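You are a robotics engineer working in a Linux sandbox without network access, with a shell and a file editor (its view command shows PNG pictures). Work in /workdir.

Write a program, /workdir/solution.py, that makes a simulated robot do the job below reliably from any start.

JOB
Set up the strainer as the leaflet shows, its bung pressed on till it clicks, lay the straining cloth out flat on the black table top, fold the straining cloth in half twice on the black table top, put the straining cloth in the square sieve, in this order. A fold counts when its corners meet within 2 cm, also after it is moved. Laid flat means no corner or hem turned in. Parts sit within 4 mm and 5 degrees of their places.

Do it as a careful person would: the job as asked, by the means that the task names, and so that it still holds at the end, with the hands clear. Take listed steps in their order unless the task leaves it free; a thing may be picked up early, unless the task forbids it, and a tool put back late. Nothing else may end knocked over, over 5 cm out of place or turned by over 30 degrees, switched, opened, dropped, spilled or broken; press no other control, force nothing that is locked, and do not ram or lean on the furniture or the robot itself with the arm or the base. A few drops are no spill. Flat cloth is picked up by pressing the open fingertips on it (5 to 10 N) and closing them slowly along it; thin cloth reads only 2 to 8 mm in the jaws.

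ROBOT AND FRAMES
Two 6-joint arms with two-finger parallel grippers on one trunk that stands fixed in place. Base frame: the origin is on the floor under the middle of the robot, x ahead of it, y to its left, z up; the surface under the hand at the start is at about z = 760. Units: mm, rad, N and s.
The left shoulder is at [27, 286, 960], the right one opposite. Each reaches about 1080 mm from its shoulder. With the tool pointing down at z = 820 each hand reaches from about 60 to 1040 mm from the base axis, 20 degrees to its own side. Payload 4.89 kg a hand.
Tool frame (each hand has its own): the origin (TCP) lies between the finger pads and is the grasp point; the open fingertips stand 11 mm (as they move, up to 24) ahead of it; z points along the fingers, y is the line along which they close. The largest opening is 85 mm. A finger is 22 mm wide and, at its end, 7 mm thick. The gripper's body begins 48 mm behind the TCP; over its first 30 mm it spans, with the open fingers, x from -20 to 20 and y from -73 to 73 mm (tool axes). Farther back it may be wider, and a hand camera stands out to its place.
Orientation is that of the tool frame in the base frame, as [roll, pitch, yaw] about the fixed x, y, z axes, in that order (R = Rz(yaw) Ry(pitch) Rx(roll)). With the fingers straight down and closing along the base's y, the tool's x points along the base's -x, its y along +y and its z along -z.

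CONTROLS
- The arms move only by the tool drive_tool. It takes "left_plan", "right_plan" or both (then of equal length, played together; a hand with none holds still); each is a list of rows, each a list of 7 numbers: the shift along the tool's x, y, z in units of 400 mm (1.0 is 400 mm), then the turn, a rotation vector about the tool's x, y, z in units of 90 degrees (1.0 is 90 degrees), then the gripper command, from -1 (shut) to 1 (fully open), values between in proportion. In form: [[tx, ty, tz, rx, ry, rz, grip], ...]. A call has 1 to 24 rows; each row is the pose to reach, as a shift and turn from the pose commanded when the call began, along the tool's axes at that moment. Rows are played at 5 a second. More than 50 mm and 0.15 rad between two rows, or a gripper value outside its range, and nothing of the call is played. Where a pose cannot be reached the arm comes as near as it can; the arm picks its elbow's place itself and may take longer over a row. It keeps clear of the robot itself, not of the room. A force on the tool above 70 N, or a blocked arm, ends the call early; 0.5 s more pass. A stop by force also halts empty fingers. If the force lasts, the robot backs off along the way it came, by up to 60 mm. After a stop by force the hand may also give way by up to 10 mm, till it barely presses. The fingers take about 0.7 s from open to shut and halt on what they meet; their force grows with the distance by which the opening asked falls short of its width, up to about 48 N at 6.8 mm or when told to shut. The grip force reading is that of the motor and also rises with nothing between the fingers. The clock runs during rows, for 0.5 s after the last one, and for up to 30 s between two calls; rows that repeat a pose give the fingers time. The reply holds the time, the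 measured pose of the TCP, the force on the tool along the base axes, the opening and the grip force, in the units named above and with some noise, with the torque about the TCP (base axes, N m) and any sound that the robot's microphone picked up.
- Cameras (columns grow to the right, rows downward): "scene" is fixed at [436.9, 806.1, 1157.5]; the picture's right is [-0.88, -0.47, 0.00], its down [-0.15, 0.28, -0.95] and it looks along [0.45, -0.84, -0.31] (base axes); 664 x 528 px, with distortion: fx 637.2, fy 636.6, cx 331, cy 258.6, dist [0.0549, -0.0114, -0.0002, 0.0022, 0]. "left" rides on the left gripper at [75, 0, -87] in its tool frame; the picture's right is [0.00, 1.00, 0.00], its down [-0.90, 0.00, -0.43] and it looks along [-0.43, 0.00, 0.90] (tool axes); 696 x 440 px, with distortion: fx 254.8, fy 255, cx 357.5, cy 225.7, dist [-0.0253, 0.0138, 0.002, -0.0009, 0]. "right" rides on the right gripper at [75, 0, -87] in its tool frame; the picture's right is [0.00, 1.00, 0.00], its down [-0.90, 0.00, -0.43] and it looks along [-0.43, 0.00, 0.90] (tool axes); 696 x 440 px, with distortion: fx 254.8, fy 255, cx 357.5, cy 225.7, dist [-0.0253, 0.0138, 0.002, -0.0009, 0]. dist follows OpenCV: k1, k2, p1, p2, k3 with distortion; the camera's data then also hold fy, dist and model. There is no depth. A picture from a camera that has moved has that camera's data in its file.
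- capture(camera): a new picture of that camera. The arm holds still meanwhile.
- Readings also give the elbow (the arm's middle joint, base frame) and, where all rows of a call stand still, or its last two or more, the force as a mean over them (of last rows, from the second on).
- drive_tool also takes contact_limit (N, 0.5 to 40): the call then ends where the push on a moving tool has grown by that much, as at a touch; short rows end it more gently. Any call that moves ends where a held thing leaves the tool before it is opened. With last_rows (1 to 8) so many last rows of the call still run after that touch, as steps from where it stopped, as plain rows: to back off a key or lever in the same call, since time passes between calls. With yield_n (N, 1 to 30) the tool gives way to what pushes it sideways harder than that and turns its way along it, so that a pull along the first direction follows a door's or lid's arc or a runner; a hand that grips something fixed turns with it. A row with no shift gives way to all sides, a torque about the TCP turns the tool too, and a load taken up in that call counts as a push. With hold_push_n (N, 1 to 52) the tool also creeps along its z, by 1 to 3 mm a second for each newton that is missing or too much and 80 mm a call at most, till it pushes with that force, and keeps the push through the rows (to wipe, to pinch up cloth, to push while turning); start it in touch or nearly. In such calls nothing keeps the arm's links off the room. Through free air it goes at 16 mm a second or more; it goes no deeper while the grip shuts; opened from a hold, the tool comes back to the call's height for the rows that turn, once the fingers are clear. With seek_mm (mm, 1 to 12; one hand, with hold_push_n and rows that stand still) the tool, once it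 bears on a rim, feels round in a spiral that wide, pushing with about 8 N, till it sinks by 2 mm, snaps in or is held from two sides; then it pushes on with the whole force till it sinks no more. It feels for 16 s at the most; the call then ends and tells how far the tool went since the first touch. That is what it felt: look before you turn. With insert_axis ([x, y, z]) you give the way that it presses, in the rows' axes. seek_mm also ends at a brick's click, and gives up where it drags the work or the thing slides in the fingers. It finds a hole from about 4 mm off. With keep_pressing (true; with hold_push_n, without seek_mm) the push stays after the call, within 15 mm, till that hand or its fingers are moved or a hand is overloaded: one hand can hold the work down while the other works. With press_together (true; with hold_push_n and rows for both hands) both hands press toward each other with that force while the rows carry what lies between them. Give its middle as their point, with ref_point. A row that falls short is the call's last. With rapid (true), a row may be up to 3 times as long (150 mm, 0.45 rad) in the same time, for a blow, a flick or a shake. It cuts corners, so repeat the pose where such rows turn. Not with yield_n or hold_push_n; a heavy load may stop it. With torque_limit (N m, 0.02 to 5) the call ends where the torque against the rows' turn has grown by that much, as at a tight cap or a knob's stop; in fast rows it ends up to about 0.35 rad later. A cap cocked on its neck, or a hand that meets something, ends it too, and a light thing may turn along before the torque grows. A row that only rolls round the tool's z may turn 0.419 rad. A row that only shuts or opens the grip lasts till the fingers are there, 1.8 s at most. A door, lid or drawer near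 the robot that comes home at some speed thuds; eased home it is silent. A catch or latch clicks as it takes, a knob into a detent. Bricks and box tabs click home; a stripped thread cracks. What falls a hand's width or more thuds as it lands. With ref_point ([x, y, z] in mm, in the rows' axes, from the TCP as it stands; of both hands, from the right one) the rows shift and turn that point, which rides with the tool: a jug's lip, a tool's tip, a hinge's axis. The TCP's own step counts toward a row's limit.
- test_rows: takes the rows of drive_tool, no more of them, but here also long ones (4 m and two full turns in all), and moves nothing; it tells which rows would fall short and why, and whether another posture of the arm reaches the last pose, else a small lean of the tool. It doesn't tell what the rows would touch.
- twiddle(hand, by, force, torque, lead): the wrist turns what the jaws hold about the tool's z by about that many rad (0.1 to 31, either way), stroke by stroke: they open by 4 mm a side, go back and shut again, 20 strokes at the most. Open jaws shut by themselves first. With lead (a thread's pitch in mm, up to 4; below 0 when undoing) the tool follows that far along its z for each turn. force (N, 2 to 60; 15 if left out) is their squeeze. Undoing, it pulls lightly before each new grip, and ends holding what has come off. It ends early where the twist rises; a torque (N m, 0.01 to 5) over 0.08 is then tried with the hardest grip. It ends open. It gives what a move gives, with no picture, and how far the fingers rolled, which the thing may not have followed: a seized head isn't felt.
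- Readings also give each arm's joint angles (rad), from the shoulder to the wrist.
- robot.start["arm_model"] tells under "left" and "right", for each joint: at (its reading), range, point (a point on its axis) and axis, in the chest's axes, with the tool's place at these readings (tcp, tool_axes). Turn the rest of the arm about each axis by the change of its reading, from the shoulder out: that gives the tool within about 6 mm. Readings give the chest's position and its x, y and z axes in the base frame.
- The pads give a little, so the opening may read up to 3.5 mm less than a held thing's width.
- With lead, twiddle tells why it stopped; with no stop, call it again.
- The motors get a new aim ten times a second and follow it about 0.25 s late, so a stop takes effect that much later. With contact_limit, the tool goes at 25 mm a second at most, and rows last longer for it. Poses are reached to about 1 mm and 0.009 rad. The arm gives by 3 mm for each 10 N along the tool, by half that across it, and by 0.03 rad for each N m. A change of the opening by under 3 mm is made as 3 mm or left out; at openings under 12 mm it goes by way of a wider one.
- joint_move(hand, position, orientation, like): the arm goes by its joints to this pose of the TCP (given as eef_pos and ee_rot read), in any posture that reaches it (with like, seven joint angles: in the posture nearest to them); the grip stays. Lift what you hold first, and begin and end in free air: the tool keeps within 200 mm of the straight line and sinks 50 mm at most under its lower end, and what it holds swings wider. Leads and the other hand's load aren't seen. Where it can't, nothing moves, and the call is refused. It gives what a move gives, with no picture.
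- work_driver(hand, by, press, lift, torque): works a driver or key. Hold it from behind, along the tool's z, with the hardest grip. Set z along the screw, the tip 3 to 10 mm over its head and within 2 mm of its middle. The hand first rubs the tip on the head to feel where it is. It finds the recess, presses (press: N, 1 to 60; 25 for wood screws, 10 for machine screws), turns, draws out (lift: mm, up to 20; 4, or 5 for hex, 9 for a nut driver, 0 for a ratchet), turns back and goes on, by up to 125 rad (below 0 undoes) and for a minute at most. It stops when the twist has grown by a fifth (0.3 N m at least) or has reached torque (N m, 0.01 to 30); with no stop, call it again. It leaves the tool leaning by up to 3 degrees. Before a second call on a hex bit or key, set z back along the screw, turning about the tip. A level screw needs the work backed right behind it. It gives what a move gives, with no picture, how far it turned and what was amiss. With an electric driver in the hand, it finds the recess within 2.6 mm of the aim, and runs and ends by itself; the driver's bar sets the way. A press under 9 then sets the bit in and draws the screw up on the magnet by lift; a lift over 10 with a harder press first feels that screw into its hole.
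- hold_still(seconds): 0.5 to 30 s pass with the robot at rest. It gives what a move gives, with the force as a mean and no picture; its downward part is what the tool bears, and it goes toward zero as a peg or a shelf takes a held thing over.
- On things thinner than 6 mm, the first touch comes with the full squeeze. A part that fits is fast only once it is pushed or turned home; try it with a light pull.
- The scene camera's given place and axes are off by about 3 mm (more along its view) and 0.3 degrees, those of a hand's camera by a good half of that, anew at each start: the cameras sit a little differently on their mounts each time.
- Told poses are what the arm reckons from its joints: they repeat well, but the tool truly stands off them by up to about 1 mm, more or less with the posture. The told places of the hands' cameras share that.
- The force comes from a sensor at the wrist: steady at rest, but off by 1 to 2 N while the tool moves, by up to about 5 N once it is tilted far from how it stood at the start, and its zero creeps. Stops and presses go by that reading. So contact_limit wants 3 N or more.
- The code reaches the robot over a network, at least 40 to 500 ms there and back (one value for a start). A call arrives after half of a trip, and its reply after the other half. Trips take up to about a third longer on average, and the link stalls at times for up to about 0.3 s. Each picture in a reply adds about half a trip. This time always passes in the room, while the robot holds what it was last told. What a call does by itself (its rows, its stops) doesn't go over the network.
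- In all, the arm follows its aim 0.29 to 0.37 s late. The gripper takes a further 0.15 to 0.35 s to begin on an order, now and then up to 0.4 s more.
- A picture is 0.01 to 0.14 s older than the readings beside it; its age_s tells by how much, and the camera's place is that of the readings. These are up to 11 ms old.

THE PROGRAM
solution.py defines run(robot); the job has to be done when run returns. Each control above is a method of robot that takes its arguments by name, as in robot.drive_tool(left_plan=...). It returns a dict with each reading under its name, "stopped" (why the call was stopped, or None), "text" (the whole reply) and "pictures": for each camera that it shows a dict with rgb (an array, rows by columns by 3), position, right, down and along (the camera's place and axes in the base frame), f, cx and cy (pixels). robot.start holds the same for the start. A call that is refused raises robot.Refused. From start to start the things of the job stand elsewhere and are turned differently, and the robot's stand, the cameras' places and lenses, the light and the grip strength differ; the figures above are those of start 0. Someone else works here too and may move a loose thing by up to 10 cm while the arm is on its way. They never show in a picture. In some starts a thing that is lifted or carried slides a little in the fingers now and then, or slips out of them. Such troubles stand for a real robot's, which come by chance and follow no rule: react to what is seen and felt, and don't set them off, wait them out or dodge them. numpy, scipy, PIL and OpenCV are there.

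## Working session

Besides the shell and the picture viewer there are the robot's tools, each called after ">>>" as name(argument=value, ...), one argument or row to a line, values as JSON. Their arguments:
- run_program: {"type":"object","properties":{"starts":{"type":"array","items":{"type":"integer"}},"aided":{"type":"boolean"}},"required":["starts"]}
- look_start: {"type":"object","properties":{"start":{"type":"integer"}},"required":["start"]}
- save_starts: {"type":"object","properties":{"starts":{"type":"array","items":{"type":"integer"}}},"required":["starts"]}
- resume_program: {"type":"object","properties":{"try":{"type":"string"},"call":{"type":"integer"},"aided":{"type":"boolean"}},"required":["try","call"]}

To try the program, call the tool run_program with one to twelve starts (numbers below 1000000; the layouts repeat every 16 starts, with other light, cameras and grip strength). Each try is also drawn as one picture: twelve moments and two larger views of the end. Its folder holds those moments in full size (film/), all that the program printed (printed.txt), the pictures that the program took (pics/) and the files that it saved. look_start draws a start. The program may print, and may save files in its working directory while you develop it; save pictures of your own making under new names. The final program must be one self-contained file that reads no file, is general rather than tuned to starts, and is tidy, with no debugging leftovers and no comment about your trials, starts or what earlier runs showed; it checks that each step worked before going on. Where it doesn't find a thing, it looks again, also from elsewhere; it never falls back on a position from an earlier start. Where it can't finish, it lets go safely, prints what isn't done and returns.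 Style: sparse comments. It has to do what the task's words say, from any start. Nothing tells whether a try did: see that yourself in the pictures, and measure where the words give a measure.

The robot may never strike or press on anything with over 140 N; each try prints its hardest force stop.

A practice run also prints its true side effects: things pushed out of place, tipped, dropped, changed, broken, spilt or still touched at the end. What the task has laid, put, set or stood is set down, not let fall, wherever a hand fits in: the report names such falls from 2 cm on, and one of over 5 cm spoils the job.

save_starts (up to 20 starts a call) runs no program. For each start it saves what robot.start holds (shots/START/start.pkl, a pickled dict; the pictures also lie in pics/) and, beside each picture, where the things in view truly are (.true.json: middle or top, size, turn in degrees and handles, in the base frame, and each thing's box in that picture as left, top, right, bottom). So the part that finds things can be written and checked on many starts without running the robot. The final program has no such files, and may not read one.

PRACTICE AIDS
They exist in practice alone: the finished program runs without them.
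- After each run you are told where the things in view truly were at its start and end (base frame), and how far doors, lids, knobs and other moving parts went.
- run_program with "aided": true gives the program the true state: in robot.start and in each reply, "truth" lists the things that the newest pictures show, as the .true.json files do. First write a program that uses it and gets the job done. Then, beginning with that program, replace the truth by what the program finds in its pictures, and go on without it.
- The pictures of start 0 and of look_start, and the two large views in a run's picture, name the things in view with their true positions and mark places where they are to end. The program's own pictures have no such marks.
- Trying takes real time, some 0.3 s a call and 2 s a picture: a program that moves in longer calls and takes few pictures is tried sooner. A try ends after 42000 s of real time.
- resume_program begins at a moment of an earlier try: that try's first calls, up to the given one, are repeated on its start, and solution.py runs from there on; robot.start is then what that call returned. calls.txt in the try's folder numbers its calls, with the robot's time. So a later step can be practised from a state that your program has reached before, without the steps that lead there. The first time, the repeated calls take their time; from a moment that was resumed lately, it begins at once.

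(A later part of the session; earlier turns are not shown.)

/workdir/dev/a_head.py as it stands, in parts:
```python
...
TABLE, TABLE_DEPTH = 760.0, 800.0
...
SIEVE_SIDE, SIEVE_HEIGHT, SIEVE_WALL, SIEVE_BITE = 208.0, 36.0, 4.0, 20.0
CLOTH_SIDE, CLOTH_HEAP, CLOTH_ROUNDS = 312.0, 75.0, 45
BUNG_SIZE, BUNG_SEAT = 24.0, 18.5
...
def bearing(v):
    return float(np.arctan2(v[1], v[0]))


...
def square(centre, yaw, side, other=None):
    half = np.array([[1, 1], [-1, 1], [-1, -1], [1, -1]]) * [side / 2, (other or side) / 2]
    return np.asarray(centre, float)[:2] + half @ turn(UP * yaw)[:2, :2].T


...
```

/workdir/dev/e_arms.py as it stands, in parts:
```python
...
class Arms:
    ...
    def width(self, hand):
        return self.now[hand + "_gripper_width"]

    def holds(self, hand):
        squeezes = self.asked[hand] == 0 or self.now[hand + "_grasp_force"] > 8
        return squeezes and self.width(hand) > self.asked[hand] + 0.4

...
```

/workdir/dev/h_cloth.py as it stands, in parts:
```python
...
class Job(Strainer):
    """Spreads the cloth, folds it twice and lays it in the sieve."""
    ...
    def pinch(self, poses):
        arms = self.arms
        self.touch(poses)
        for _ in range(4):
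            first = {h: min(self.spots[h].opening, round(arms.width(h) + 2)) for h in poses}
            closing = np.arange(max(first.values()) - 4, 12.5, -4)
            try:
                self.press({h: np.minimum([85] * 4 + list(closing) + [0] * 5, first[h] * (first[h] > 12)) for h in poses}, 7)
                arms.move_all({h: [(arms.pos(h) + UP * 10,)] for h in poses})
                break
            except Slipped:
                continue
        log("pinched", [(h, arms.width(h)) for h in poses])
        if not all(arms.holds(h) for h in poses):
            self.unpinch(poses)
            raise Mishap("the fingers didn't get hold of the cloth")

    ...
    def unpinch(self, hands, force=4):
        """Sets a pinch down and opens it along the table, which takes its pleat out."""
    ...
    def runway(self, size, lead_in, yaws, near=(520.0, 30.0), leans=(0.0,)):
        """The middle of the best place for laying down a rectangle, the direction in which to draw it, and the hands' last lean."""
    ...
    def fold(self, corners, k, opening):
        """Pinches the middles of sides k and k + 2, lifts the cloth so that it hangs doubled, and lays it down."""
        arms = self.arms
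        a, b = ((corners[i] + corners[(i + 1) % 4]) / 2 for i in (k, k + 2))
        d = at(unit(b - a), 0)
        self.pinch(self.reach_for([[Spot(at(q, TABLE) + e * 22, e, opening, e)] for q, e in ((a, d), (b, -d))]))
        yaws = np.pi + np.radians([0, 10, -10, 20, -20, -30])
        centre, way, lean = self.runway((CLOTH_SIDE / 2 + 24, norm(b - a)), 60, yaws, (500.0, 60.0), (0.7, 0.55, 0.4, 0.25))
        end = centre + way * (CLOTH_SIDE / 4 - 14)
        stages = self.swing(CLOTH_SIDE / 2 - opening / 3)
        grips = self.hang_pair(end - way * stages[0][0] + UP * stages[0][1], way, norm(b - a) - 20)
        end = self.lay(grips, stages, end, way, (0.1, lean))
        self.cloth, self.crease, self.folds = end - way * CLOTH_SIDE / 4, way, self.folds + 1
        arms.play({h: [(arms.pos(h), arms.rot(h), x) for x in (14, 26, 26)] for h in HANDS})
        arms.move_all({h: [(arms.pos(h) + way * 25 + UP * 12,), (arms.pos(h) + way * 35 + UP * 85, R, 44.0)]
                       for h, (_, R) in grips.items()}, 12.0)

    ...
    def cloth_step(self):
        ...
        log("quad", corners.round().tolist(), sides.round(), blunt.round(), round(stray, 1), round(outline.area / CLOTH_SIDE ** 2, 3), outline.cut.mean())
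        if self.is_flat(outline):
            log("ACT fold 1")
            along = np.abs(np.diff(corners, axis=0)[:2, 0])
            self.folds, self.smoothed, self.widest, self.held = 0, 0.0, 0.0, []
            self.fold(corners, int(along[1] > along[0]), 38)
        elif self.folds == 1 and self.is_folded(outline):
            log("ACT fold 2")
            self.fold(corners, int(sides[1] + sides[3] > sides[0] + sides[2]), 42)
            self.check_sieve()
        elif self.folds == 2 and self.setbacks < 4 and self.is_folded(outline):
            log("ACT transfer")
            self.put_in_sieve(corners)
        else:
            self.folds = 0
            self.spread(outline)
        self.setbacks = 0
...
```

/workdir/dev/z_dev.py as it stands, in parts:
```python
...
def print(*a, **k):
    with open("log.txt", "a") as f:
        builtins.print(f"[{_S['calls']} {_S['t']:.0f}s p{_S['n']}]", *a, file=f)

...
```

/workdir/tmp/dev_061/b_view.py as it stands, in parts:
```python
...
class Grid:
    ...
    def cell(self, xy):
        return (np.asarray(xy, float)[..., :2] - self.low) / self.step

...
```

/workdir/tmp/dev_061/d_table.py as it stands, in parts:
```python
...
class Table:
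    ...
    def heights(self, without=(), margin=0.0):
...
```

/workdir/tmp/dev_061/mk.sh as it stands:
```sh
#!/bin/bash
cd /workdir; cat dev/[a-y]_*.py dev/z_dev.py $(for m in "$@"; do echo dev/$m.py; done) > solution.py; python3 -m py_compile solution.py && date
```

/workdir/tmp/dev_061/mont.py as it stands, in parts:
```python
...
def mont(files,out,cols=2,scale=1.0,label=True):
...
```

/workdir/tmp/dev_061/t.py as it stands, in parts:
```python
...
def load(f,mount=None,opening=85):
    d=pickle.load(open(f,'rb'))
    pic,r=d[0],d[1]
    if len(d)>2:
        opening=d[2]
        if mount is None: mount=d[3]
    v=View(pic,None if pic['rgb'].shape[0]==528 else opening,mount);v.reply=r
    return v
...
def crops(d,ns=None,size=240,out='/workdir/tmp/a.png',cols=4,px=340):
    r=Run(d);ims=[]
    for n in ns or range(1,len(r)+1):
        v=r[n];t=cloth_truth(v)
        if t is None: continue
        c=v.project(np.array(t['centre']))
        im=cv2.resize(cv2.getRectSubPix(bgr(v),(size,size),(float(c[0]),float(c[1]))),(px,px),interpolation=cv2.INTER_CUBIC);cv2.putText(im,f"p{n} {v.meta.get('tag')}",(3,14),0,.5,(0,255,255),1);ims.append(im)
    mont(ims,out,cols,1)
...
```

>>> resume_program(
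  try="068_start44",
  call=358,
  aided=true,
)

```text
start 44: the program ran to its end; ended at 975 s after 63 calls; force stops 0; side effects: none; picture: runs/069_start44/film.png
truly, at the start (base frame, mm): straining pan middle [727.0, 451.0, 790.0], turned 103.0 degrees; support bar middle [528.0, -228.0, 781.0], turned -103.0 degrees; support bar middle [572.0, -239.0, 781.0], turned -103.0 degrees; support bar middle [617.0, -250.0, 781.0], turned -103.0 degrees; square sieve middle [807.0, -313.0, 786.0], turned 33.0 degrees; drain bung middle [527.0, 192.0, 772.0], turned -175.0 degrees; straining cloth middle [718.0, 46.0, 780.0], its own corners [[692.0, 30.0, 761.0], [756.0, -39.0, 761.0], [773.0, 38.0, 816.0], [611.0, 144.0, 761.0]], 23% lying open; black table top top [725.0, 100.0, 760.0], turned 0.0 degrees; square sieve top [807.0, -313.0, 772.0], turned 33.0 degrees; sieve board middle [691.0, -268.0, 768.0], turned -103.0 degrees
truly, at the end (base frame, mm): straining pan middle [727.0, 451.0, 790.0], turned 103.0 degrees; support bar middle [660.0, 437.0, 803.0], turned -77.0 degrees; support bar middle [728.0, 451.0, 803.0], turned -77.0 degrees; support bar middle [796.0, 467.0, 803.0], turned -78.0 degrees; square sieve middle [728.0, 451.0, 827.0], turned 12.0 degrees; straining cloth middle [616.0, 103.0, 769.0], its own corners [[595.0, -9.0, 761.0], [627.0, 62.0, 760.0], [485.0, 124.0, 773.0], [539.0, 44.0, 761.0]], 31% lying open; black table top top [725.0, 100.0, 760.0], turned 0.0 degrees; square sieve top [728.0, 451.0, 813.0], turned 102.0 degrees; sieve board middle [691.0, -268.0, 768.0], turned -103.0 degrees; strainer leaflet middle [1027.0, 112.0, 893.0], turned -89.0 degrees
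<run_path>.GiveUp: no success with the cloth
```

```bash
cd /workdir; cat runs/069_start44/log.txt | cut -c1-220 | head -50; dev/py <<'E'
crops('069_start44',cols=6,px=260,size=200)
E
```

```text
[0 0s p0] ASSEMBLED
[2 784s p1]    truth [[605, 261, 761], [597, -52, 761], [602, -53, 767], [604, 261, 762]] 772.0 0.49 [313   7 314   1]
[3 784s p2]    truth [[605, 261, 761], [597, -52, 761], [602, -53, 767], [604, 261, 762]] 772.0 0.49 [313   7 314   1]
[3 784s p2] quad [[447.0, -51.0], [606.0, -53.0], [605.0, 265.0], [447.0, 266.0]] [159. 318. 158. 317.] [7. 2. 4. 1.] 5.6 0.517 0.0
[3 784s p2] ACT fold 2
[4 784s p2] plan [0] [('right', array([584., 107.]), 0.0), ('left', array([469., 108.]), 0.0)]
[10 818s p2] pinched [('right', 1.9), ('left', 1.9)]
[12 826s p2] span 109.6084662997121
[13 826s p3]    truth [[542, 29, 770], [540, 61, 765], [539, -21, 810], [541, -12, 801]] 956.0 0.1 [32 93 12 51]
[13 826s p3] lay [437.  61.] [-1.  0.] 1 0
[22 846s p4]    truth [[614, 28, 761], [617, 53, 765], [558, -31, 766], [574, -19, 761]] 789.0 0.3 [ 25 102  20  61]
[24 849s p5]    truth [[614, 28, 761], [617, 53, 765], [558, -31, 766], [574, -19, 761]] 789.0 0.3 [ 25 102  20  61]
[24 849s p5] sieve [726.29 450.75 844.01  -1.36  -0.    -0.  ] 1.0
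[26 853s p6]    truth [[614, 28, 761], [617, 53, 765], [558, -31, 766], [574, -19, 761]] 789.0 0.3 [ 25 102  20  61]
[27 853s p7]    truth [[614, 28, 761], [617, 53, 765], [558, -31, 766], [574, -19, 761]] 789.0 0.3 [ 25 102  20  61]
[27 853s p7] quad [[422.0, -19.0], [531.0, -31.0], [578.0, 148.0], [420.0, 134.0]] [110. 186. 158. 153.] [3. 1. 3. 3.] 63.0 0.299 0.0
[27 853s p7] corners [([422, -16], 0.49), ([549, -33], 0.0), ([571, -15], 0.0), ([609, 25], 0.05), ([616, 56], 0.0), ([585, 143], 0.03), ([551, 152], 0.0), ([420, 133], 0.49)] 0.018247768645017867 142.06763956458508
[27 853s p7] ACT hem st0 1
[28 853s p7] plan [0] [('right', array([446.,   2.]), 0.0), ('left', array([442., 135.]), 0.0)]
[33 878s p7] pinched [('right', 3.1), ('left', 1.7)]
[35 886s p7] span 131.05333296173515
[36 886s p8]    truth [[565, 84, 923], [548, 99, 919], [563, -17, 1023], [549, 3, 1003]] 1122.0 0.1 [ 23 156  31 114]
[36 886s p8] lay [377. 103.] [-1.  0.] 1 0
[45 906s p9]    truth [[544, 80, 761], [475, 103, 760], [414, 7, 761], [485, -4, 761]] 795.0 0.25 [ 72 113  71 102]
[46 906s p10]    truth [[544, 80, 761], [475, 103, 760], [414, 7, 761], [485, -4, 761]] 795.0 0.25 [ 72 113  71 102]
[46 906s p10] quad [[356.0, 26.0], [483.0, -5.0], [525.0, 158.0], [382.0, 166.0]] [131. 168. 144. 143.] [1. 1. 1. 2.] 35.1 0.247 0.0
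[46 906s p10] corners [([357, 23], 0.07), ([484, -4], 0.82), ([543, 79], 0.24), ([532, 157], 0.6), ([381, 165], 0.28)] 0.04719275580251486 142.9799036270155
[46 906s p10] ACT pair st1 2
[47 906s p10] plan [1] [('right', array([508., 139.]), 0.0), ('left', array([379., 147.]), 0.0)]
[52 940s p10] pinched [('right', 3.1), ('left', 1.7)]
[54 949s p10] span 142.30934391717943
[55 949s p11]    truth [[474, 0, 1006], [488, 41, 1026], [462, 140, 903], [438, 49, 961]] 1102.0 0.12 [ 47 160 110  75]
[55 949s p11] lay [670. 103.] [1. 0.] 1 0
[63 975s p11] Traceback (most recent call last):
  File "solution.py", line 2470, in run
    main(Spy(robot))
    ~~~~^^^^^^^^^^^^
  File "solution.py", line 2494, in main
    job.do_cloth(); print("DONE")
    ~~~~~~~~~~~~^^
  File "solution.py", line 2464, in _do_cloth2
    _do_cloth(job); print("FINISHED", peek(job))
    ~~~~~~~~~^^^^^
  File "solution.py", line 2381, in do_cloth
    self.persist("the cloth", self.cloth_step, CLOTH_ROUNDS)
    ~~~~~~~~~~~~^^^^^^^^^^^^^^^^^^^^^^^^^^^^^^^^^^^^^^^^^^^^
  File "solution.py", line 1130, in persist
    raise GiveUp(f"no success with {what}")
<run_path>.GiveUp: no success with the cloth
```

View /workdir/tmp/a.png

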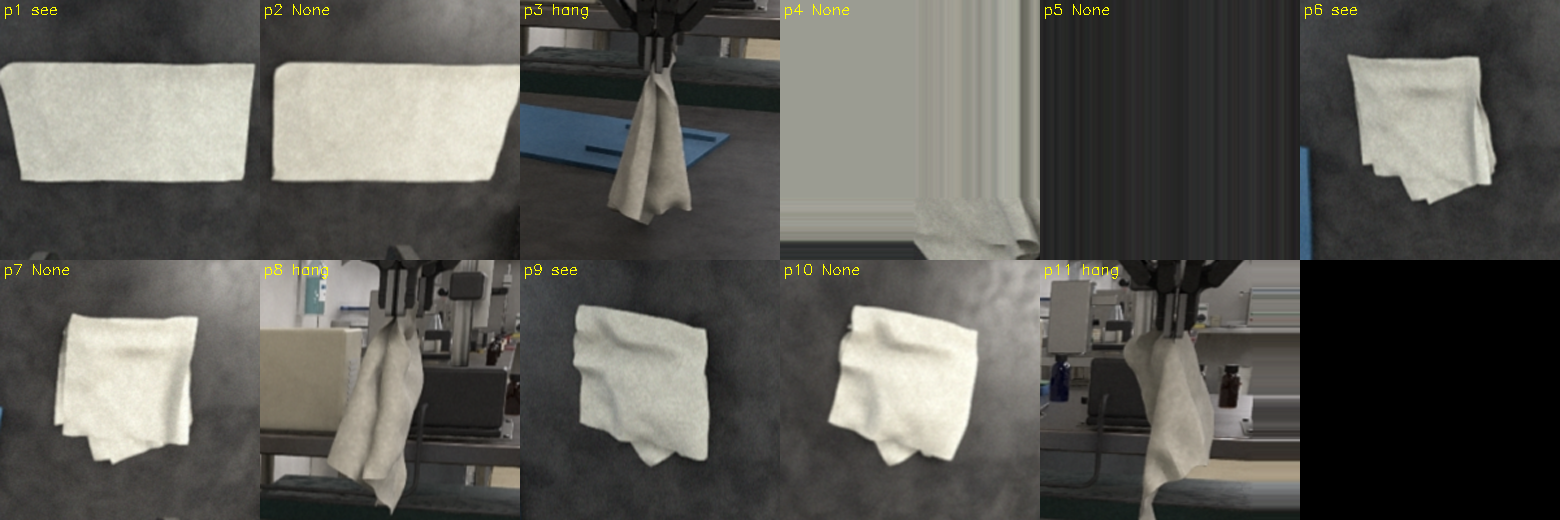

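```bash
cd /workdir; grep -l "pinched" runs/0[3-6]*/log.txt | while read f; do python3 - "$f" <<'E'
import sys,re
L=open(sys.argv[1]).read().split('\n')
for i,l in enumerate(L):
    if 'quad' in l and re.search(r' 0\.5[0-4]\d* ',l):
        m=re.search(r'\]\] \[([^\]]*)\]',l)
        s=sorted(float(x) for x in m.group(1).split())
        if s[0]>148 and s[1]<175 and s[2]>300:
            print(sys.argv[1][5:-8],m.group(1))
            for x in L[i+1:i+22]:
                if 'quad' in x: print('     ',x[:200]);break
                if any(k in x for k in('plan','pinched','span','lay ')) : print('     ',x[:160])
                elif 'truth' in x: last=x
            print('     ',last[:160])
E
done; cat dev/m5.py dev/m6.py dev/m7.py; ls runs | tr '\n' ' ' | cut -c1-1500
```

```text
043_start10 161. 323. 155. 316.
      [308 662s p71] quad [[436.0, -130.0], [598.0, -132.0], [596.0, 191.0], [442.0, 187.0]] [161. 323. 154. 318.] [2. 2. 4. 2.] 3.3 0.517 0.0
      [308 662s p71]    truth [[592, 189, 761], [594, -127, 763], [595, -132, 765], [593, 183, 765]] 773.0 0.5 [316   5 315   7]
043_start10 161. 323. 154. 318.
      [315 691s p71] pinched [('right', 3.6), ('left', 2.4)]
      [317 698s p71] span 107.64707965750496
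      [318 698s p72]    truth [[554, -16, 790], [549, -12, 791], [540, -18, 794], [564, -15, 796]] 949.0 0.06 [ 6 11 24 11]
043_start9 160. 321. 160. 318.
      [278 522s p67] quad [[434.0, -99.0], [594.0, -102.0], [596.0, 220.0], [435.0, 220.0]] [160. 322. 161. 319.] [1. 4. 2. 2.] 3.5 0.517 0.0
      [278 522s p67]    truth [[591, -96, 761], [594, -98, 763], [594, 218, 768], [593, 214, 761]] 770.0 0.51 [  4 316   8 310]
043_start9 160. 322. 161. 319.
      [286 544s p67] pinched [('right', 4.7), ('left', 4.0)]
      [288 550s p67] span 114.86065133921177
      [303 570s p70] quad [[442.0, -21.0], [602.0, -22.0], [599.0, 141.0], [439.0, 139.0]] [160. 163. 160. 160.] [3. 5. 4. 3.] 4.2 0.267 0.0
      [303 570s p70]    truth [[601, -14, 761], [591, -18, 761], [599, -18, 770], [601, -10, 763]] 779.0 0.27 [10 12 10  4]
045_start3 158. 319. 160. 316.
      [263 515s p65] pinched [('right', 3.1), ('left', 3.8)]
      [265 522s p65] span 109.44256316884652
      [275 537s p68] quad [[440.0, -18.0], [601.0, -25.0], [606.0, 136.0], [443.0, 138.0]] [161. 160. 164. 156.] [2. 5. 2. 2.] 7.3 0.268 0.0
      [275 537s p68]    truth [[599, -19, 764], [599, -16, 761], [580, -31, 761], [596, -21, 764]] 778.0 0.28 [ 4 24 19  3]
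068_start44 160. 317. 158. 319.
      [22 782s p5] plan [0] [('right', array([590., -28.]), 0.0), ('left', array([591., 238.]), 0.0)]
      [27 795s p5] pinched [('right', 1.7), ('left', 1.7)]
      [29 804s p5] span 256.9760894474218
      [30 804s p6] lay [670. 103.] [1. 0.] 1 0
      [41 832s p8] quad [[376.0, -38.0], [691.0, -54.0], [682.0, 241.0], [388.0, 254.0]] [315. 296. 294. 292.] [1. 8. 3. 1.] 20.7 0.956 0.0
      [41 832s p8]    truth [[394, 241, 761], [379, -38, 766], [689, -49, 761], [684, 236, 761]] 778.0 0.93 [279 310 285 290]
069_start44 159. 318. 158. 317.
      [4 784s p2] plan [0] [('right', array([584., 107.]), 0.0), ('left', array([469., 108.]), 0.0)]
      [10 818s p2] pinched [('right', 1.9), ('left', 1.9)]
      [12 826s p2] span 109.6084662997121
      [13 826s p3] lay [437.  61.] [-1.  0.] 1 0
      [27 853s p7] quad [[422.0, -19.0], [531.0, -31.0], [578.0, 148.0], [420.0, 134.0]] [110. 186. 158. 153.] [3. 1. 3. 3.] 63.0 0.299 0.0
      [27 853s p7]    truth [[614, 28, 761], [617, 53, 765], [558, -31, 766], [574, -19, 761]] 789.0 0.3 [ 25 102  20  61]

def hanger(job, grips, v, end, hang, lean=0.7, drag=50, low=5, g=24, stretch=True):
    """grips {hand:(q,R,g)}; v: way of laying; end: where the middle of the fold ends"""
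    a = job.arms
    job.approach(grips)
    if not job.pinch(grips): raise Mishap("empty")
    tips = {h: a.pos(h) + a.rot(h)[:, 2] * 24 for h in grips}
    mid = np.mean(list(tips.values()), 0)
    Rs = {h: a.rot(h) for h in grips}
    start = end - v * (hang + drag)
    def pose(h, c, z, f):
        R = turn(np.cross(UP, v) * lean * f) @ Rs[h]
        return at(c + tips[h] - mid, TABLE + z) - R[:, 2] * 24, R
    a.move_all({h: [pose(h, mid, hang * 0.6, 0), pose(h, mid, hang + 15, 0)] for h in grips}, 15.0)
    if stretch and len(grips) == 2:
        d = unit(at(tips["left"] - tips["right"], 0))
        hit = a.move_all({h: [(a.pos(h) + s * d * 15,)] for h, s in zip(HANDS, (1, -1))}, 2.0, contact_limit=3.5)
        print("stretch", hit, norm(a.pos("left") - a.pos("right")), norm(tips["left"] - tips["right"]))
        tips = {h: a.pos(h) + a.rot(h)[:, 2] * 24 for h in grips}
        mid = np.mean(list(tips.values()), 0)
    a.move_all({h: [pose(h, start, hang + 15, 0)] for h in grips}, 15.0)
    job.corners("hang")
    lowz = low + 8 * np.sin(lean)
    a.move_all({h: [pose(h, start + v * 25, hang - 5, 0.1), pose(h, end - v * 30, lowz + 22, 1), pose(h, end, lowz, 1)] for h in grips}, 12.0)
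    job.corners("laid")
    a.play({h: [(a.pos(h), a.rot(h), x) for x in (14, g, g)] for h in grips})
    a.move_all({h: [(a.pos(h) + v * 30 + UP * 10,), (a.pos(h) + v * 40 + UP * 80,)] for h in grips}, 12.0)

def main(robot):
    _S["cloth"] = True
    job = X(robot); a = job.arms
    K = job.corners("start")
    mids = sorted([(K[i] + K[(i + 1) % 4]) / 2 for i in range(4)], key=lambda m: m[1])
    Rm, Lm = mids[0], mids[-1]
    d = unit((Lm - Rm) * [1, 1, 0]); v = np.cross(UP, d)
    c = (Lm + Rm) / 2
    grips = {"left": (Lm - d * 22, down(bearing(-d)), 38), "right": (Rm + d * 22, down(bearing(d)), 38)}
    hanger(job, grips, v, c + v * 60, 140, lean=0.7)
    K = job.over("fold1", c, height=300)

def main(robot):
    _S["cloth"] = True
    job = X(robot); a = job.arms
    K = job.corners("start")
    A, B = (K[0] + K[1]) / 2, (K[2] + K[3]) / 2
    v = unit((B - A) * [1, 1, 0]); d = np.cross(UP, v)
    m = (A + B) / 2
    if VAR == 1:
        a.park("right")
        grips = {"left": (m + d * 76, down(bearing(-d)), 50)}
        c = m + d * 76
    else:
        grips = {"left": (m + d * 20, down(bearing(d), 0.25), 50), "right": (m + d * 134, down(bearing(-d), 0.25), 50)}
        c = m + d * 77
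    hanger(job, grips, v, c + v * 70, 135, lean=0.7, g=28)
    K = job.over("fold1", c, height=260)
    gaps(K, [(0, 2), (1, 2), (3, 2)])

def main(robot):
    job = Bench(robot); a = job.arms
    out = []
    def test(poses):
        plans = {}
        for hand, (p, R) in poses.items():
            p0, R0 = a.pos(hand), a.rot(hand)
            plans[hand + "_plan"] = [np.r_[R0.T @ (p - p0) / 400, Rotation.from_matrix(R0.T @ R).as_rotvec() / (np.pi / 2), -1].tolist()]
        r = robot._r.test_rows(**plans)
        out.append((poses, r["text"]))
        return r
    print(robot.start["arm_model"])
    rng = np.random.default_rng(0)
    for k in range(260):
        c = np.array([rng.uniform(400, 750), rng.uniform(-50, 150), 790.])
        ang = rng.uniform(-1.6, 1.6); d = toward(np.pi / 2 + ang); span = rng.uniform(70, 200)
        lean = rng.choice([0, 0.15, 0.3]); roll = rng.choice([0, 0, 0.4, -0.4, 0.7, -0.7])
        poses = {h: (c + s * d * span / 2, turn(d * roll) @ down(bearing(-s * d), lean)) for h, s in zip(HANDS, (1, -1))}
        r = test(poses)
        if k < 8: print(c, ang, span, lean, roll, list(r.keys()), r["text"])
    pickle.dump(out, open("tests.pkl", "wb"))
002_start0 003_start1 004_start1 005_start1 006_start1 007_start1 008_start16 008_start18 008_start19 008_start21 008_start23 008_start24 008_start26 008_start31 009_start0 009_start1 010_start0 010_start1 011_start1 011_start17 011_start33 011_start49 011_start65 011_start81 012_start17 013_start17 014_start17 015_start17 016_start17 017_start17 018_start17 019_start17 020_start17 021_start17 022_start17 023_start17 024_start17 025_start17 026_start17 027_start17 028_start17 029_start17 030_start17 031_start0 031_start14 031_start15 031_start2 031_start3 031_start8 032_start0 032_start14 032_start15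 032_start2 032_start5 032_start8 033_start10 033_start4 033_start6 033_start7 033_start8 033_start9 034_start17 035_start17 036_start17 037_start1 038_start9 039_start9 040_start9 041_start1 041_start11 041_start12 041_start13 041_start3 041_start5 042_start9 043_start10 043_start12 043_start13 043_start14 043_start3 043_start9 044_start17 044_start19 044_start21 044_start27 044_start28 044_start30 045_start0 045_start10 045_start12 045_start14 045_start3 045_start9 046_start9 047_start9 048_start9 049_start9 050_start9 051_start9 052_start9 053_start9 054_start9 055_start9 056_start9 057_start9 058_start9 059_start32 059_start34 059_start37 059_start44 059_start46 059_start47 060_start44 061_start44 062_start44 063_start44 064_start44 065_start44 066_start44 067_start44 068_start44 069_start44 
```

```bash
cd /workdir; ls runs/043_start9 runs/045_start3 | head -40; grep -n "self.fold(" tmp/dev_058/h_cloth.py runs/043_start9/*.py runs/045_start3/*.py 2>/dev/null; grep -n "def pinch" -A28 runs/043_start9/*.py | cut -c1-200 | head -80
```

```text
runs/043_start9:
calls.txt
film.png
log.txt
meta.pkl
printed.txt
solution.py
state.pkl

runs/045_start3:
calls.txt
film.png
log.txt
meta.pkl
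printed.txt
solution.py
state.pkl
tmp/dev_058/h_cloth.py:515:            self.fold(corners, int(along[1] > along[0]), 38)
tmp/dev_058/h_cloth.py:519:            self.fold(corners, long, 42)
runs/043_start9/solution.py:2129:            self.fold(corners, int(along[1] > along[0]), 38)
runs/043_start9/solution.py:2133:            self.fold(corners, long, 50)
runs/045_start3/solution.py:2213:            self.fold(corners, int(along[1] > along[0]), 38)
runs/045_start3/solution.py:2217:            self.fold(corners, long, 50)
1822:    def pinch(self, poses):
1823-        arms = self.arms
1824-        self.pleat = {h: arms.asked[h] for h in poses}
1825-        closing = np.arange(max(self.pleat.values()) - 4, 12.5, -4)
1826-        self.touch(poses)
1827-        self.press({h: np.minimum([85] * 4 + list(closing) + [0] * 5, arms.asked[h]) for h in poses}, 7)
1828-        arms.move_all({h: [(arms.pos(h) + UP * 10,)] for h in poses})
1829-        print("pinched", [(h, arms.width(h)) for h in poses])
1830-        if not all(arms.holds(h) for h in poses):
1831-            self.unpinch(poses)
1832-            raise Mishap("the fingers didn't get hold of the cloth")
1833-
1834-    def check_hold(self, hands):
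1835-        if not all(self.arms.holds(h) for h in hands):
1836-            raise Mishap("the cloth isn't in the fingers")
1837-
1838-    def unpinch(self, hands, force=4):
1839-        """Sets a pinch down and opens it along the table, which takes its pleat out."""
1840-        arms = self.arms
1841-        arms.move_all({h: [(arms.pos(h) - UP * 25,)] for h in hands}, 4.0, contact_limit=4)
1842-        widest = {h: max(self.pleat[h] + 4, 44) for h in hands}
1843-        opening = np.arange(13, max(widest.values()), 4.0)
1844-        self.press({h: np.minimum([0] * 3 + list(opening) + [85] * 3, widest[h]) for h in hands}, force)
1845-        arms.move_all({h: [(arms.pos(h) + UP * 70,)] for h in hands}, 15.0)
1846-
1847-    def runway(self, size, lead_in, yaws, near=(520.0, 30.0)):
1848-        """The middle of the best place for laying down a rectangle, and the direction in which to draw it there."""
1849-        table, grid = self.table, self.table.grid
1850-        free = table.room(("cloth",)).astype(np.float32)
```

```bash
cd /workdir; grep -n "" runs/043_start9/log.txt | sed -n '/p67/p' | cut -c1-250 | head -20; grep "p65\]" runs/045_start3/log.txt | cut -c1-250; sed -n 358,375p runs/069_start44/calls.txt
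```

```text
99:[278 522s p67]    truth [[591, -96, 761], [594, -98, 763], [594, 218, 768], [593, 214, 761]] 770.0 0.51 [  4 316   8 310]
100:[278 522s p67] quad [[434.0, -99.0], [594.0, -102.0], [596.0, 220.0], [435.0, 220.0]] [160. 322. 161. 319.] [1. 4. 2. 2.] 3.5 0.517 0.0
101:[278 522s p67] ACT fold 2
102:[279 522s p67]    >> left hand would fall short: row 23, 24 (row 23: the arm would meet the other arm; short by 5.0 mm and 0.0 rad; another posture of 
103:[286 544s p67] pinched [('right', 4.7), ('left', 4.0)]
104:[288 550s p67] span 114.86065133921177
[256 487s p65]    truth [[597, 212, 763], [596, -101, 765], [598, -97, 765], [597, 216, 764]] 770.0 0.51 [313   4 313   4]
[256 487s p65] quad [[441.0, -102.0], [599.0, -102.0], [598.0, 217.0], [439.0, 215.0]] [158. 319. 160. 316.] [2. 1. 1. 2.] 1.9 0.517 0.0
[256 487s p65] ACT fold 2
[263 515s p65] pinched [('right', 3.1), ('left', 3.8)]
[265 522s p65] span 109.44256316884652
358 782.4 s drive_tool
359 784.1 s drive_tool
360 784.4 s capture
361 784.9 s capture
362 786.0 s test_rows
363 791.7 s drive_tool
364 793.1 s drive_tool
365 794.4 s drive_tool
366 796.4 s drive_tool
367 816.2 s drive_tool
368 817.9 s drive_tool
369 823.9 s drive_tool
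370 825.5 s drive_tool
371 825.8 s capture
372 827.2 s drive_tool
373 829.0 s hold_still
374 830.9 s drive_tool
375 832.6 s drive_tool
```

```bash
cd /workdir; python3 - <<'E'
p='dev/h_cloth.py';s=open(p).read()
s=s.replace('''    def pinch(self, poses):
        arms = self.arms
''','''    def pinch(self, poses, layers=1):
        arms = self.arms
''')
s=s.replace("first[h] * (first[h] > 12)) for h in poses}, 7)","first[h] * (first[h] > 12)) for h in poses}, 5 + 2 * layers)")
s=s.replace('''        if not all(arms.holds(h) for h in poses):
            self.unpinch(poses)
''','''        if not all(arms.holds(h) and arms.width(h) > (layers - 1) * TWO_LAYERS for h in poses):
            self.unpinch(poses)
''')
s=s.replace("for q, e in ((a, d), (b, -d))]))\n        yaws","for q, e in ((a, d), (b, -d))]), self.folds + 1)\n        yaws")
s=s.replace("sides[0] + sides[2]), 42)","sides[0] + sides[2]), 50 + 6 * min(self.setbacks, 3))")
open(p,'w').write(s)
p='dev/a_head.py';s=open(p).read()
s=s.replace("CLOTH_SIDE, CLOTH_HEAP, CLOTH_ROUNDS = 312.0, 75.0, 45","CLOTH_SIDE, CLOTH_HEAP, TWO_LAYERS, CLOTH_ROUNDS = 312.0, 75.0, 2.3, 60")
open(p,'w').write(s)
E
grep -n "def persist" -B2 -A45 dev/f_strainer.py; echo "FOLDS = 1; CLOTH_ROUNDS = 3
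def _no(job, outline): raise RuntimeError('would spread')
Job.spread = _no" > dev/v1.py; dev/mk.sh stdata m9 v1
```

```text
182-                    arms.move(hand, arms.pos(hand) + UP * 40, down(heading_of(arms.rot(hand))), step=10.0)
183-
184:    def persist(self, what, step, tries):
185-        """Repeats a step till it reports that its work is done."""
186-        for _ in range(tries):
187-            try:
188-                if self.pan_lost:
189-                    self.search_for_pan()
190-                    self.calibrate_on_pan()
191-                    self.pan_lost = False
192-                if step():
193-                    return
194-            except Mishap as mishap:
195-                print(f"{what}: {mishap}")
196-                self.pan_lost |= isinstance(mishap, PanMoved)
197-                self.recover()
198-                self.sighting = None
199-        raise GiveUp(f"no success with {what}")
200-
201-
202-class Strainer(Bench):
203-    """The leaflet's steps: bung, bars, sieve."""
204-
205-    def __init__(self, robot):
206-        super().__init__(robot)
207-        self.filled, self.misses, self.strays = set(), [], []
208-        self.pressed = False
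209-
210-    def look_round(self):
211-        views = self.overview(np.random.uniform(-40, 40))
212-        self.note_loose_things(views)
213-        return views
214-
215-    def nearer_hand(self, p, reach=860):
216-        return "left" if norm((p[:3] - self.arms.base["left"])[:2]) < reach or p[1] > -60 else "right"
217-
218-    # ------------------------------------------------------------ bung
219-
220-    def measure_bung(self, hand, near):
221-        """The bung's middle, the direction of its closed end, and a picture from above."""
222-        radial = bearing(near - self.arms.base[hand])
223-        views = [self.arms.inspect(hand, near, radial, 230, 100)]
224-        outline = red_blob(views[0], near)
225-        if outline is not None:
226-            near = views[0].on_plane(outline.mean(0), near[2])
227-        views.append(self.arms.inspect(hand, near, radial, 180, 0))
228-        found = fit_bung(views, near) or fit_bung(views[1:], near)
229-        if found is None:
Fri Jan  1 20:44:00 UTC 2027
```

>>> resume_program(
  try="068_start44",
  call=358,
  aided=true,
)

```text
start 44: the program ran to its end; ended at 895 s after 47 calls; force stops 0; side effects: none; picture: runs/070_start44/film.png
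truly, at the start (base frame, mm): straining pan middle [727.0, 451.0, 790.0], turned 103.0 degrees; support bar middle [528.0, -228.0, 781.0], turned -103.0 degrees; support bar middle [572.0, -239.0, 781.0], turned -103.0 degrees; support bar middle [617.0, -250.0, 781.0], turned -103.0 degrees; square sieve middle [807.0, -313.0, 786.0], turned 33.0 degrees; drain bung middle [527.0, 192.0, 772.0], turned -175.0 degrees; straining cloth middle [718.0, 46.0, 780.0], its own corners [[692.0, 30.0, 761.0], [756.0, -39.0, 761.0], [773.0, 38.0, 816.0], [611.0, 144.0, 761.0]], 23% lying open; black table top top [725.0, 100.0, 760.0], turned 0.0 degrees; square sieve top [807.0, -313.0, 772.0], turned 33.0 degrees; sieve board middle [691.0, -268.0, 768.0], turned -103.0 degrees
truly, at the end (base frame, mm): straining pan middle [727.0, 451.0, 790.0], turned 103.0 degrees; support bar middle [660.0, 437.0, 803.0], turned -77.0 degrees; support bar middle [728.0, 451.0, 803.0], turned -77.0 degrees; support bar middle [796.0, 467.0, 803.0], turned -78.0 degrees; square sieve middle [728.0, 451.0, 827.0], turned 12.0 degrees; straining cloth middle [734.0, 443.0, 816.0], its own corners [[819.0, 382.0, 815.0], [818.0, 384.0, 815.0], [811.0, 377.0, 816.0], [818.0, 382.0, 817.0]], 26% lying open; black table top top [725.0, 100.0, 760.0], turned 0.0 degrees; square sieve top [728.0, 451.0, 813.0], turned 102.0 degrees; aluminium guide bar middle [750.0, 630.0, 769.0], turned -2.0 degrees; sieve board middle [691.0, -268.0, 768.0], turned -103.0 degrees
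```

```bash
cd /workdir; cat runs/070_start44/log.txt | cut -c1-220 | head -50; dev/py <<'E'
crops('070_start44',cols=6,px=260,size=200)
E
```

```text
[0 0s p0] ASSEMBLED
[2 784s p1]    truth [[605, 261, 761], [597, -52, 761], [602, -53, 767], [604, 261, 762]] 772.0 0.49 [313   7 314   1]
[3 784s p2]    truth [[605, 261, 761], [597, -52, 761], [602, -53, 767], [604, 261, 762]] 772.0 0.49 [313   7 314   1]
[3 784s p2] quad [[446.0, -51.0], [606.0, -52.0], [606.0, 265.0], [447.0, 267.0]] [160. 317. 159. 318.] [7. 2. 4. 3.] 5.2 0.516 0.0
[3 784s p2] ACT fold 2
[4 784s p2] plan [0] [('right', array([584., 106.]), 0.0), ('left', array([469., 108.]), 0.0)]
[10 811s p2] pinched [('right', 3.1), ('left', 4.3)]
[12 819s p2] span 114.21339112029762
[13 819s p3]    truth [[544, -20, 792], [528, -18, 794], [527, -23, 796], [544, -21, 796]] 951.0 0.06 [16  5 17  4]
[13 819s p3] lay [437.  61.] [-1.  0.] 1 0
[22 839s p4]    truth [[580, -23, 761], [579, -18, 761], [568, -28, 762], [579, -22, 762]] 776.0 0.25 [ 5 14 12  1]
[24 842s p5]    truth [[580, -23, 761], [579, -18, 761], [568, -28, 762], [579, -22, 762]] 776.0 0.25 [ 5 14 12  1]
[24 842s p5] sieve [726.26 450.8  844.03  -1.36  -0.    -0.  ] 1.0
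[26 846s p6]    truth [[580, -23, 761], [579, -18, 761], [568, -28, 762], [579, -22, 762]] 776.0 0.25 [ 5 14 12  1]
[27 846s p7]    truth [[580, -23, 761], [579, -18, 761], [568, -28, 762], [579, -22, 762]] 776.0 0.25 [ 5 14 12  1]
[27 846s p7] quad [[421.0, -25.0], [581.0, -29.0], [584.0, 134.0], [421.0, 133.0]] [160. 163. 163. 157.] [3. 7. 3. 3.] 4.5 0.264 0.0
[27 846s p7] ACT transfer
[29 850s p7] plan [0] [('left', array([415.,  54.]), 0.0)]
[34 863s p7] pinched 1.9
[35 863s p8]    truth [[587, -24, 761], [586, -19, 761], [575, -29, 762], [586, -23, 762]] 782.0 0.25 [ 5 14 12  1]
[37 868s p9]    truth [[541, -22, 801], [522, -12, 801], [513, -15, 805], [541, -22, 804]] 959.0 0.07 [21 10 28  3]
[46 894s p10]    truth [[819, 382, 815], [818, 384, 815], [811, 377, 816], [818, 382, 817]] 830.0 0.26 [2 9 8 2]
[46 894s p10] in sieve [160.54 160.39] 1.0176444804172184 0.0 (array([2.65, 4.81, 3.48, 2.6 ]), 3.923671285767359)
[47 894s p11]    truth [[819, 382, 815], [818, 384, 815], [811, 377, 816], [818, 382, 817]] 830.0 0.26 [2 9 8 2]
[47 894s p11] FINISHED [[819. 382. 815.]
 [818. 384. 815.]
 [811. 377. 816.]
 [818. 382. 817.]]
[47 894s p11] DONE
```

View /workdir/tmp/a.png

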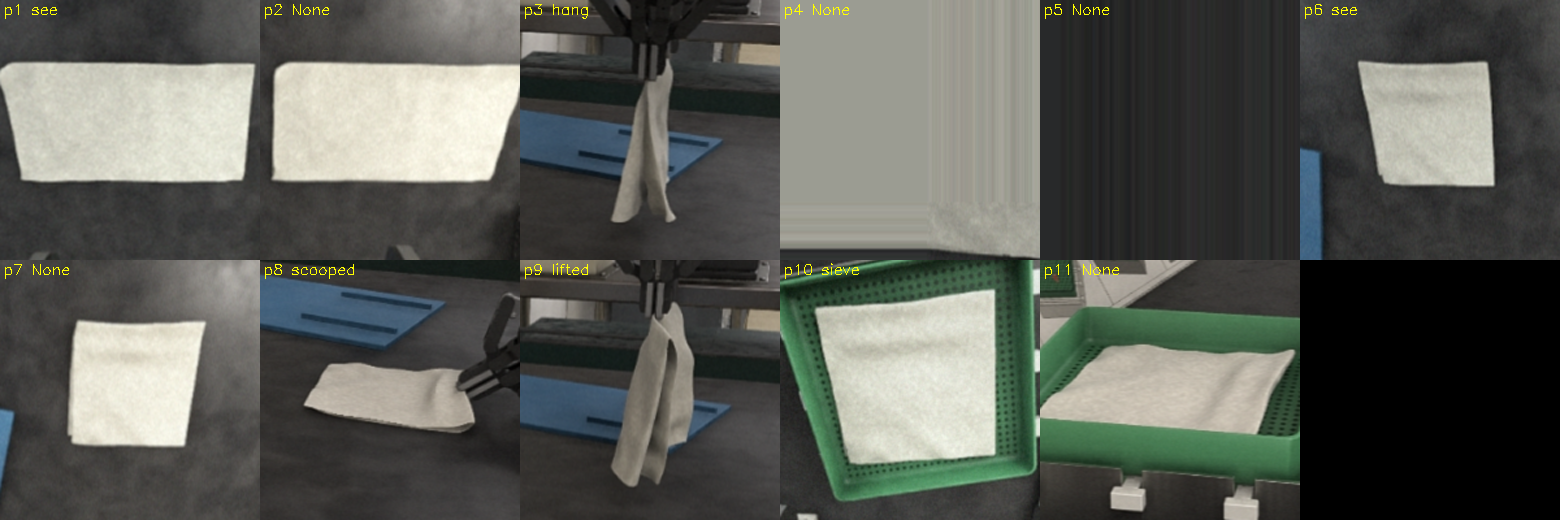

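```bash
cd /workdir; ls tmp/table*.pkl | head -3; cat > tmp/lay_test.py <<'E'
def job_for(k):
    st=pickle.load(open(f'/workdir/tmp/table{k}.pkl','rb'))
    class Rb:
        class Refused(Exception): pass
        start=dict(pickle.load(open('/workdir/shots/0/start.pkl','rb')))
        def test_rows(s,**k): return {'text':''}
    job=Job(Rb())
    t=st if isinstance(st,dict) else st.__dict__
    t=t.get('table',t)
    job.table.__dict__.update(t|{'grid':job.table.grid})
    return job
E
dev/py <<'E'
exec(open('/workdir/tmp/lay_test.py').read())
ims=[]
for k in (15,2,8,0):
    job=job_for(k);t=job.table
    print(k,list(t.things),t.edge)
    im=np.zeros(t.grid.shape+(3,),np.uint8);im[t.top]=60
    H=t.heights(("cloth",))-TABLE;im[H>0]=(120,60,60);im[H>20]=(200,200,200)
    def draw(c,way,size,col):
        P=t.grid.cell(square(c,bearing(way),*size))[:,::-1];cv2.polylines(im,[P.astype(np.int32)],True,col,1)
    c,way,l=job.runway((312,312),80,np.pi+np.radians([0, 8, -8, 16, -16, 25, -25]),(520,30));draw(c,way,(312,312),(0,255,0));print(' tow',c,way,l)
    c,way,l=job.runway((312,312),150,np.radians([0, 8, -8, 16, -16, 25, -25]),(t.edge+230,30));draw(c,way,(312,312),(0,255,255));print(' away',c,way,l)
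    c,way,l=job.runway((180,314),60,np.pi+np.radians([0, 10, -10, 20, -20, -30]),(500,60),(0.7,0.55,0.4,0.25));draw(c,way,(180,314),(0,0,255));print(' f1',c,way,l)
    c,way,l=job.runway((180,158),60,np.pi+np.radians([0, 10, -10, 20, -20, -30]),(500,60),(0.7,0.55,0.4,0.25));draw(c,way,(180,158),(255,0,255));print(' f2',c,way,l)
    ims.append(cv2.resize(im[::-1,::-1][60:,60:-100],None,fx=1.6,fy=1.6,interpolation=0))
mont(ims,'/workdir/tmp/a.png',2,1)
E
```

```text
tmp/table0.pkl
tmp/table1.pkl
tmp/table10.pkl
15 ['board', 'pan', 'walls'] 0.0
 tow [495. 109. 760.] [-0.99  0.14  0.  ] 0.0
 away [531. 106. 760.] [ 0.99 -0.14  0.  ] 0.0
 f1 [528. 103. 760.] [-0.98  0.17  0.  ] 0.7
 f2 [501.  79. 760.] [-1.  0.  0.] 0.7
2 ['board', 'pan', 'walls'] 0.0
 tow [429. -86. 760.] [-1.  0.  0.] 0.0
 away [ 582. -101.  760.] [ 0.99 -0.14  0.  ] 0.0
 f1 [393.  -8. 760.] [-1.  0.  0.] 0.7
 f2 [423.  13. 760.] [-1.  0.  0.] 0.7
8 ['board', 'pan', 'walls'] 0.0
 tow [417.  88. 760.] [-0.99 -0.14  0.  ] 0.0
 away [528. 109. 760.] [0.99 0.14 0.  ] 0.0
 f1 [414.  73. 760.] [-0.94 -0.34  0.  ] 0.7
 f2 [501.  61. 760.] [-1.  0.  0.] 0.7
0 ['board', 'pan', 'walls'] 0.0
 tow [555.   1. 760.] [-1.  0.  0.] 0.0
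 away [663.   1. 760.] [1. 0. 0.] 0.0
 f1 [501.  61. 760.] [-1.  0.  0.] 0.7
 f2 [501.  61. 760.] [-1.  0.  0.] 0.7
```

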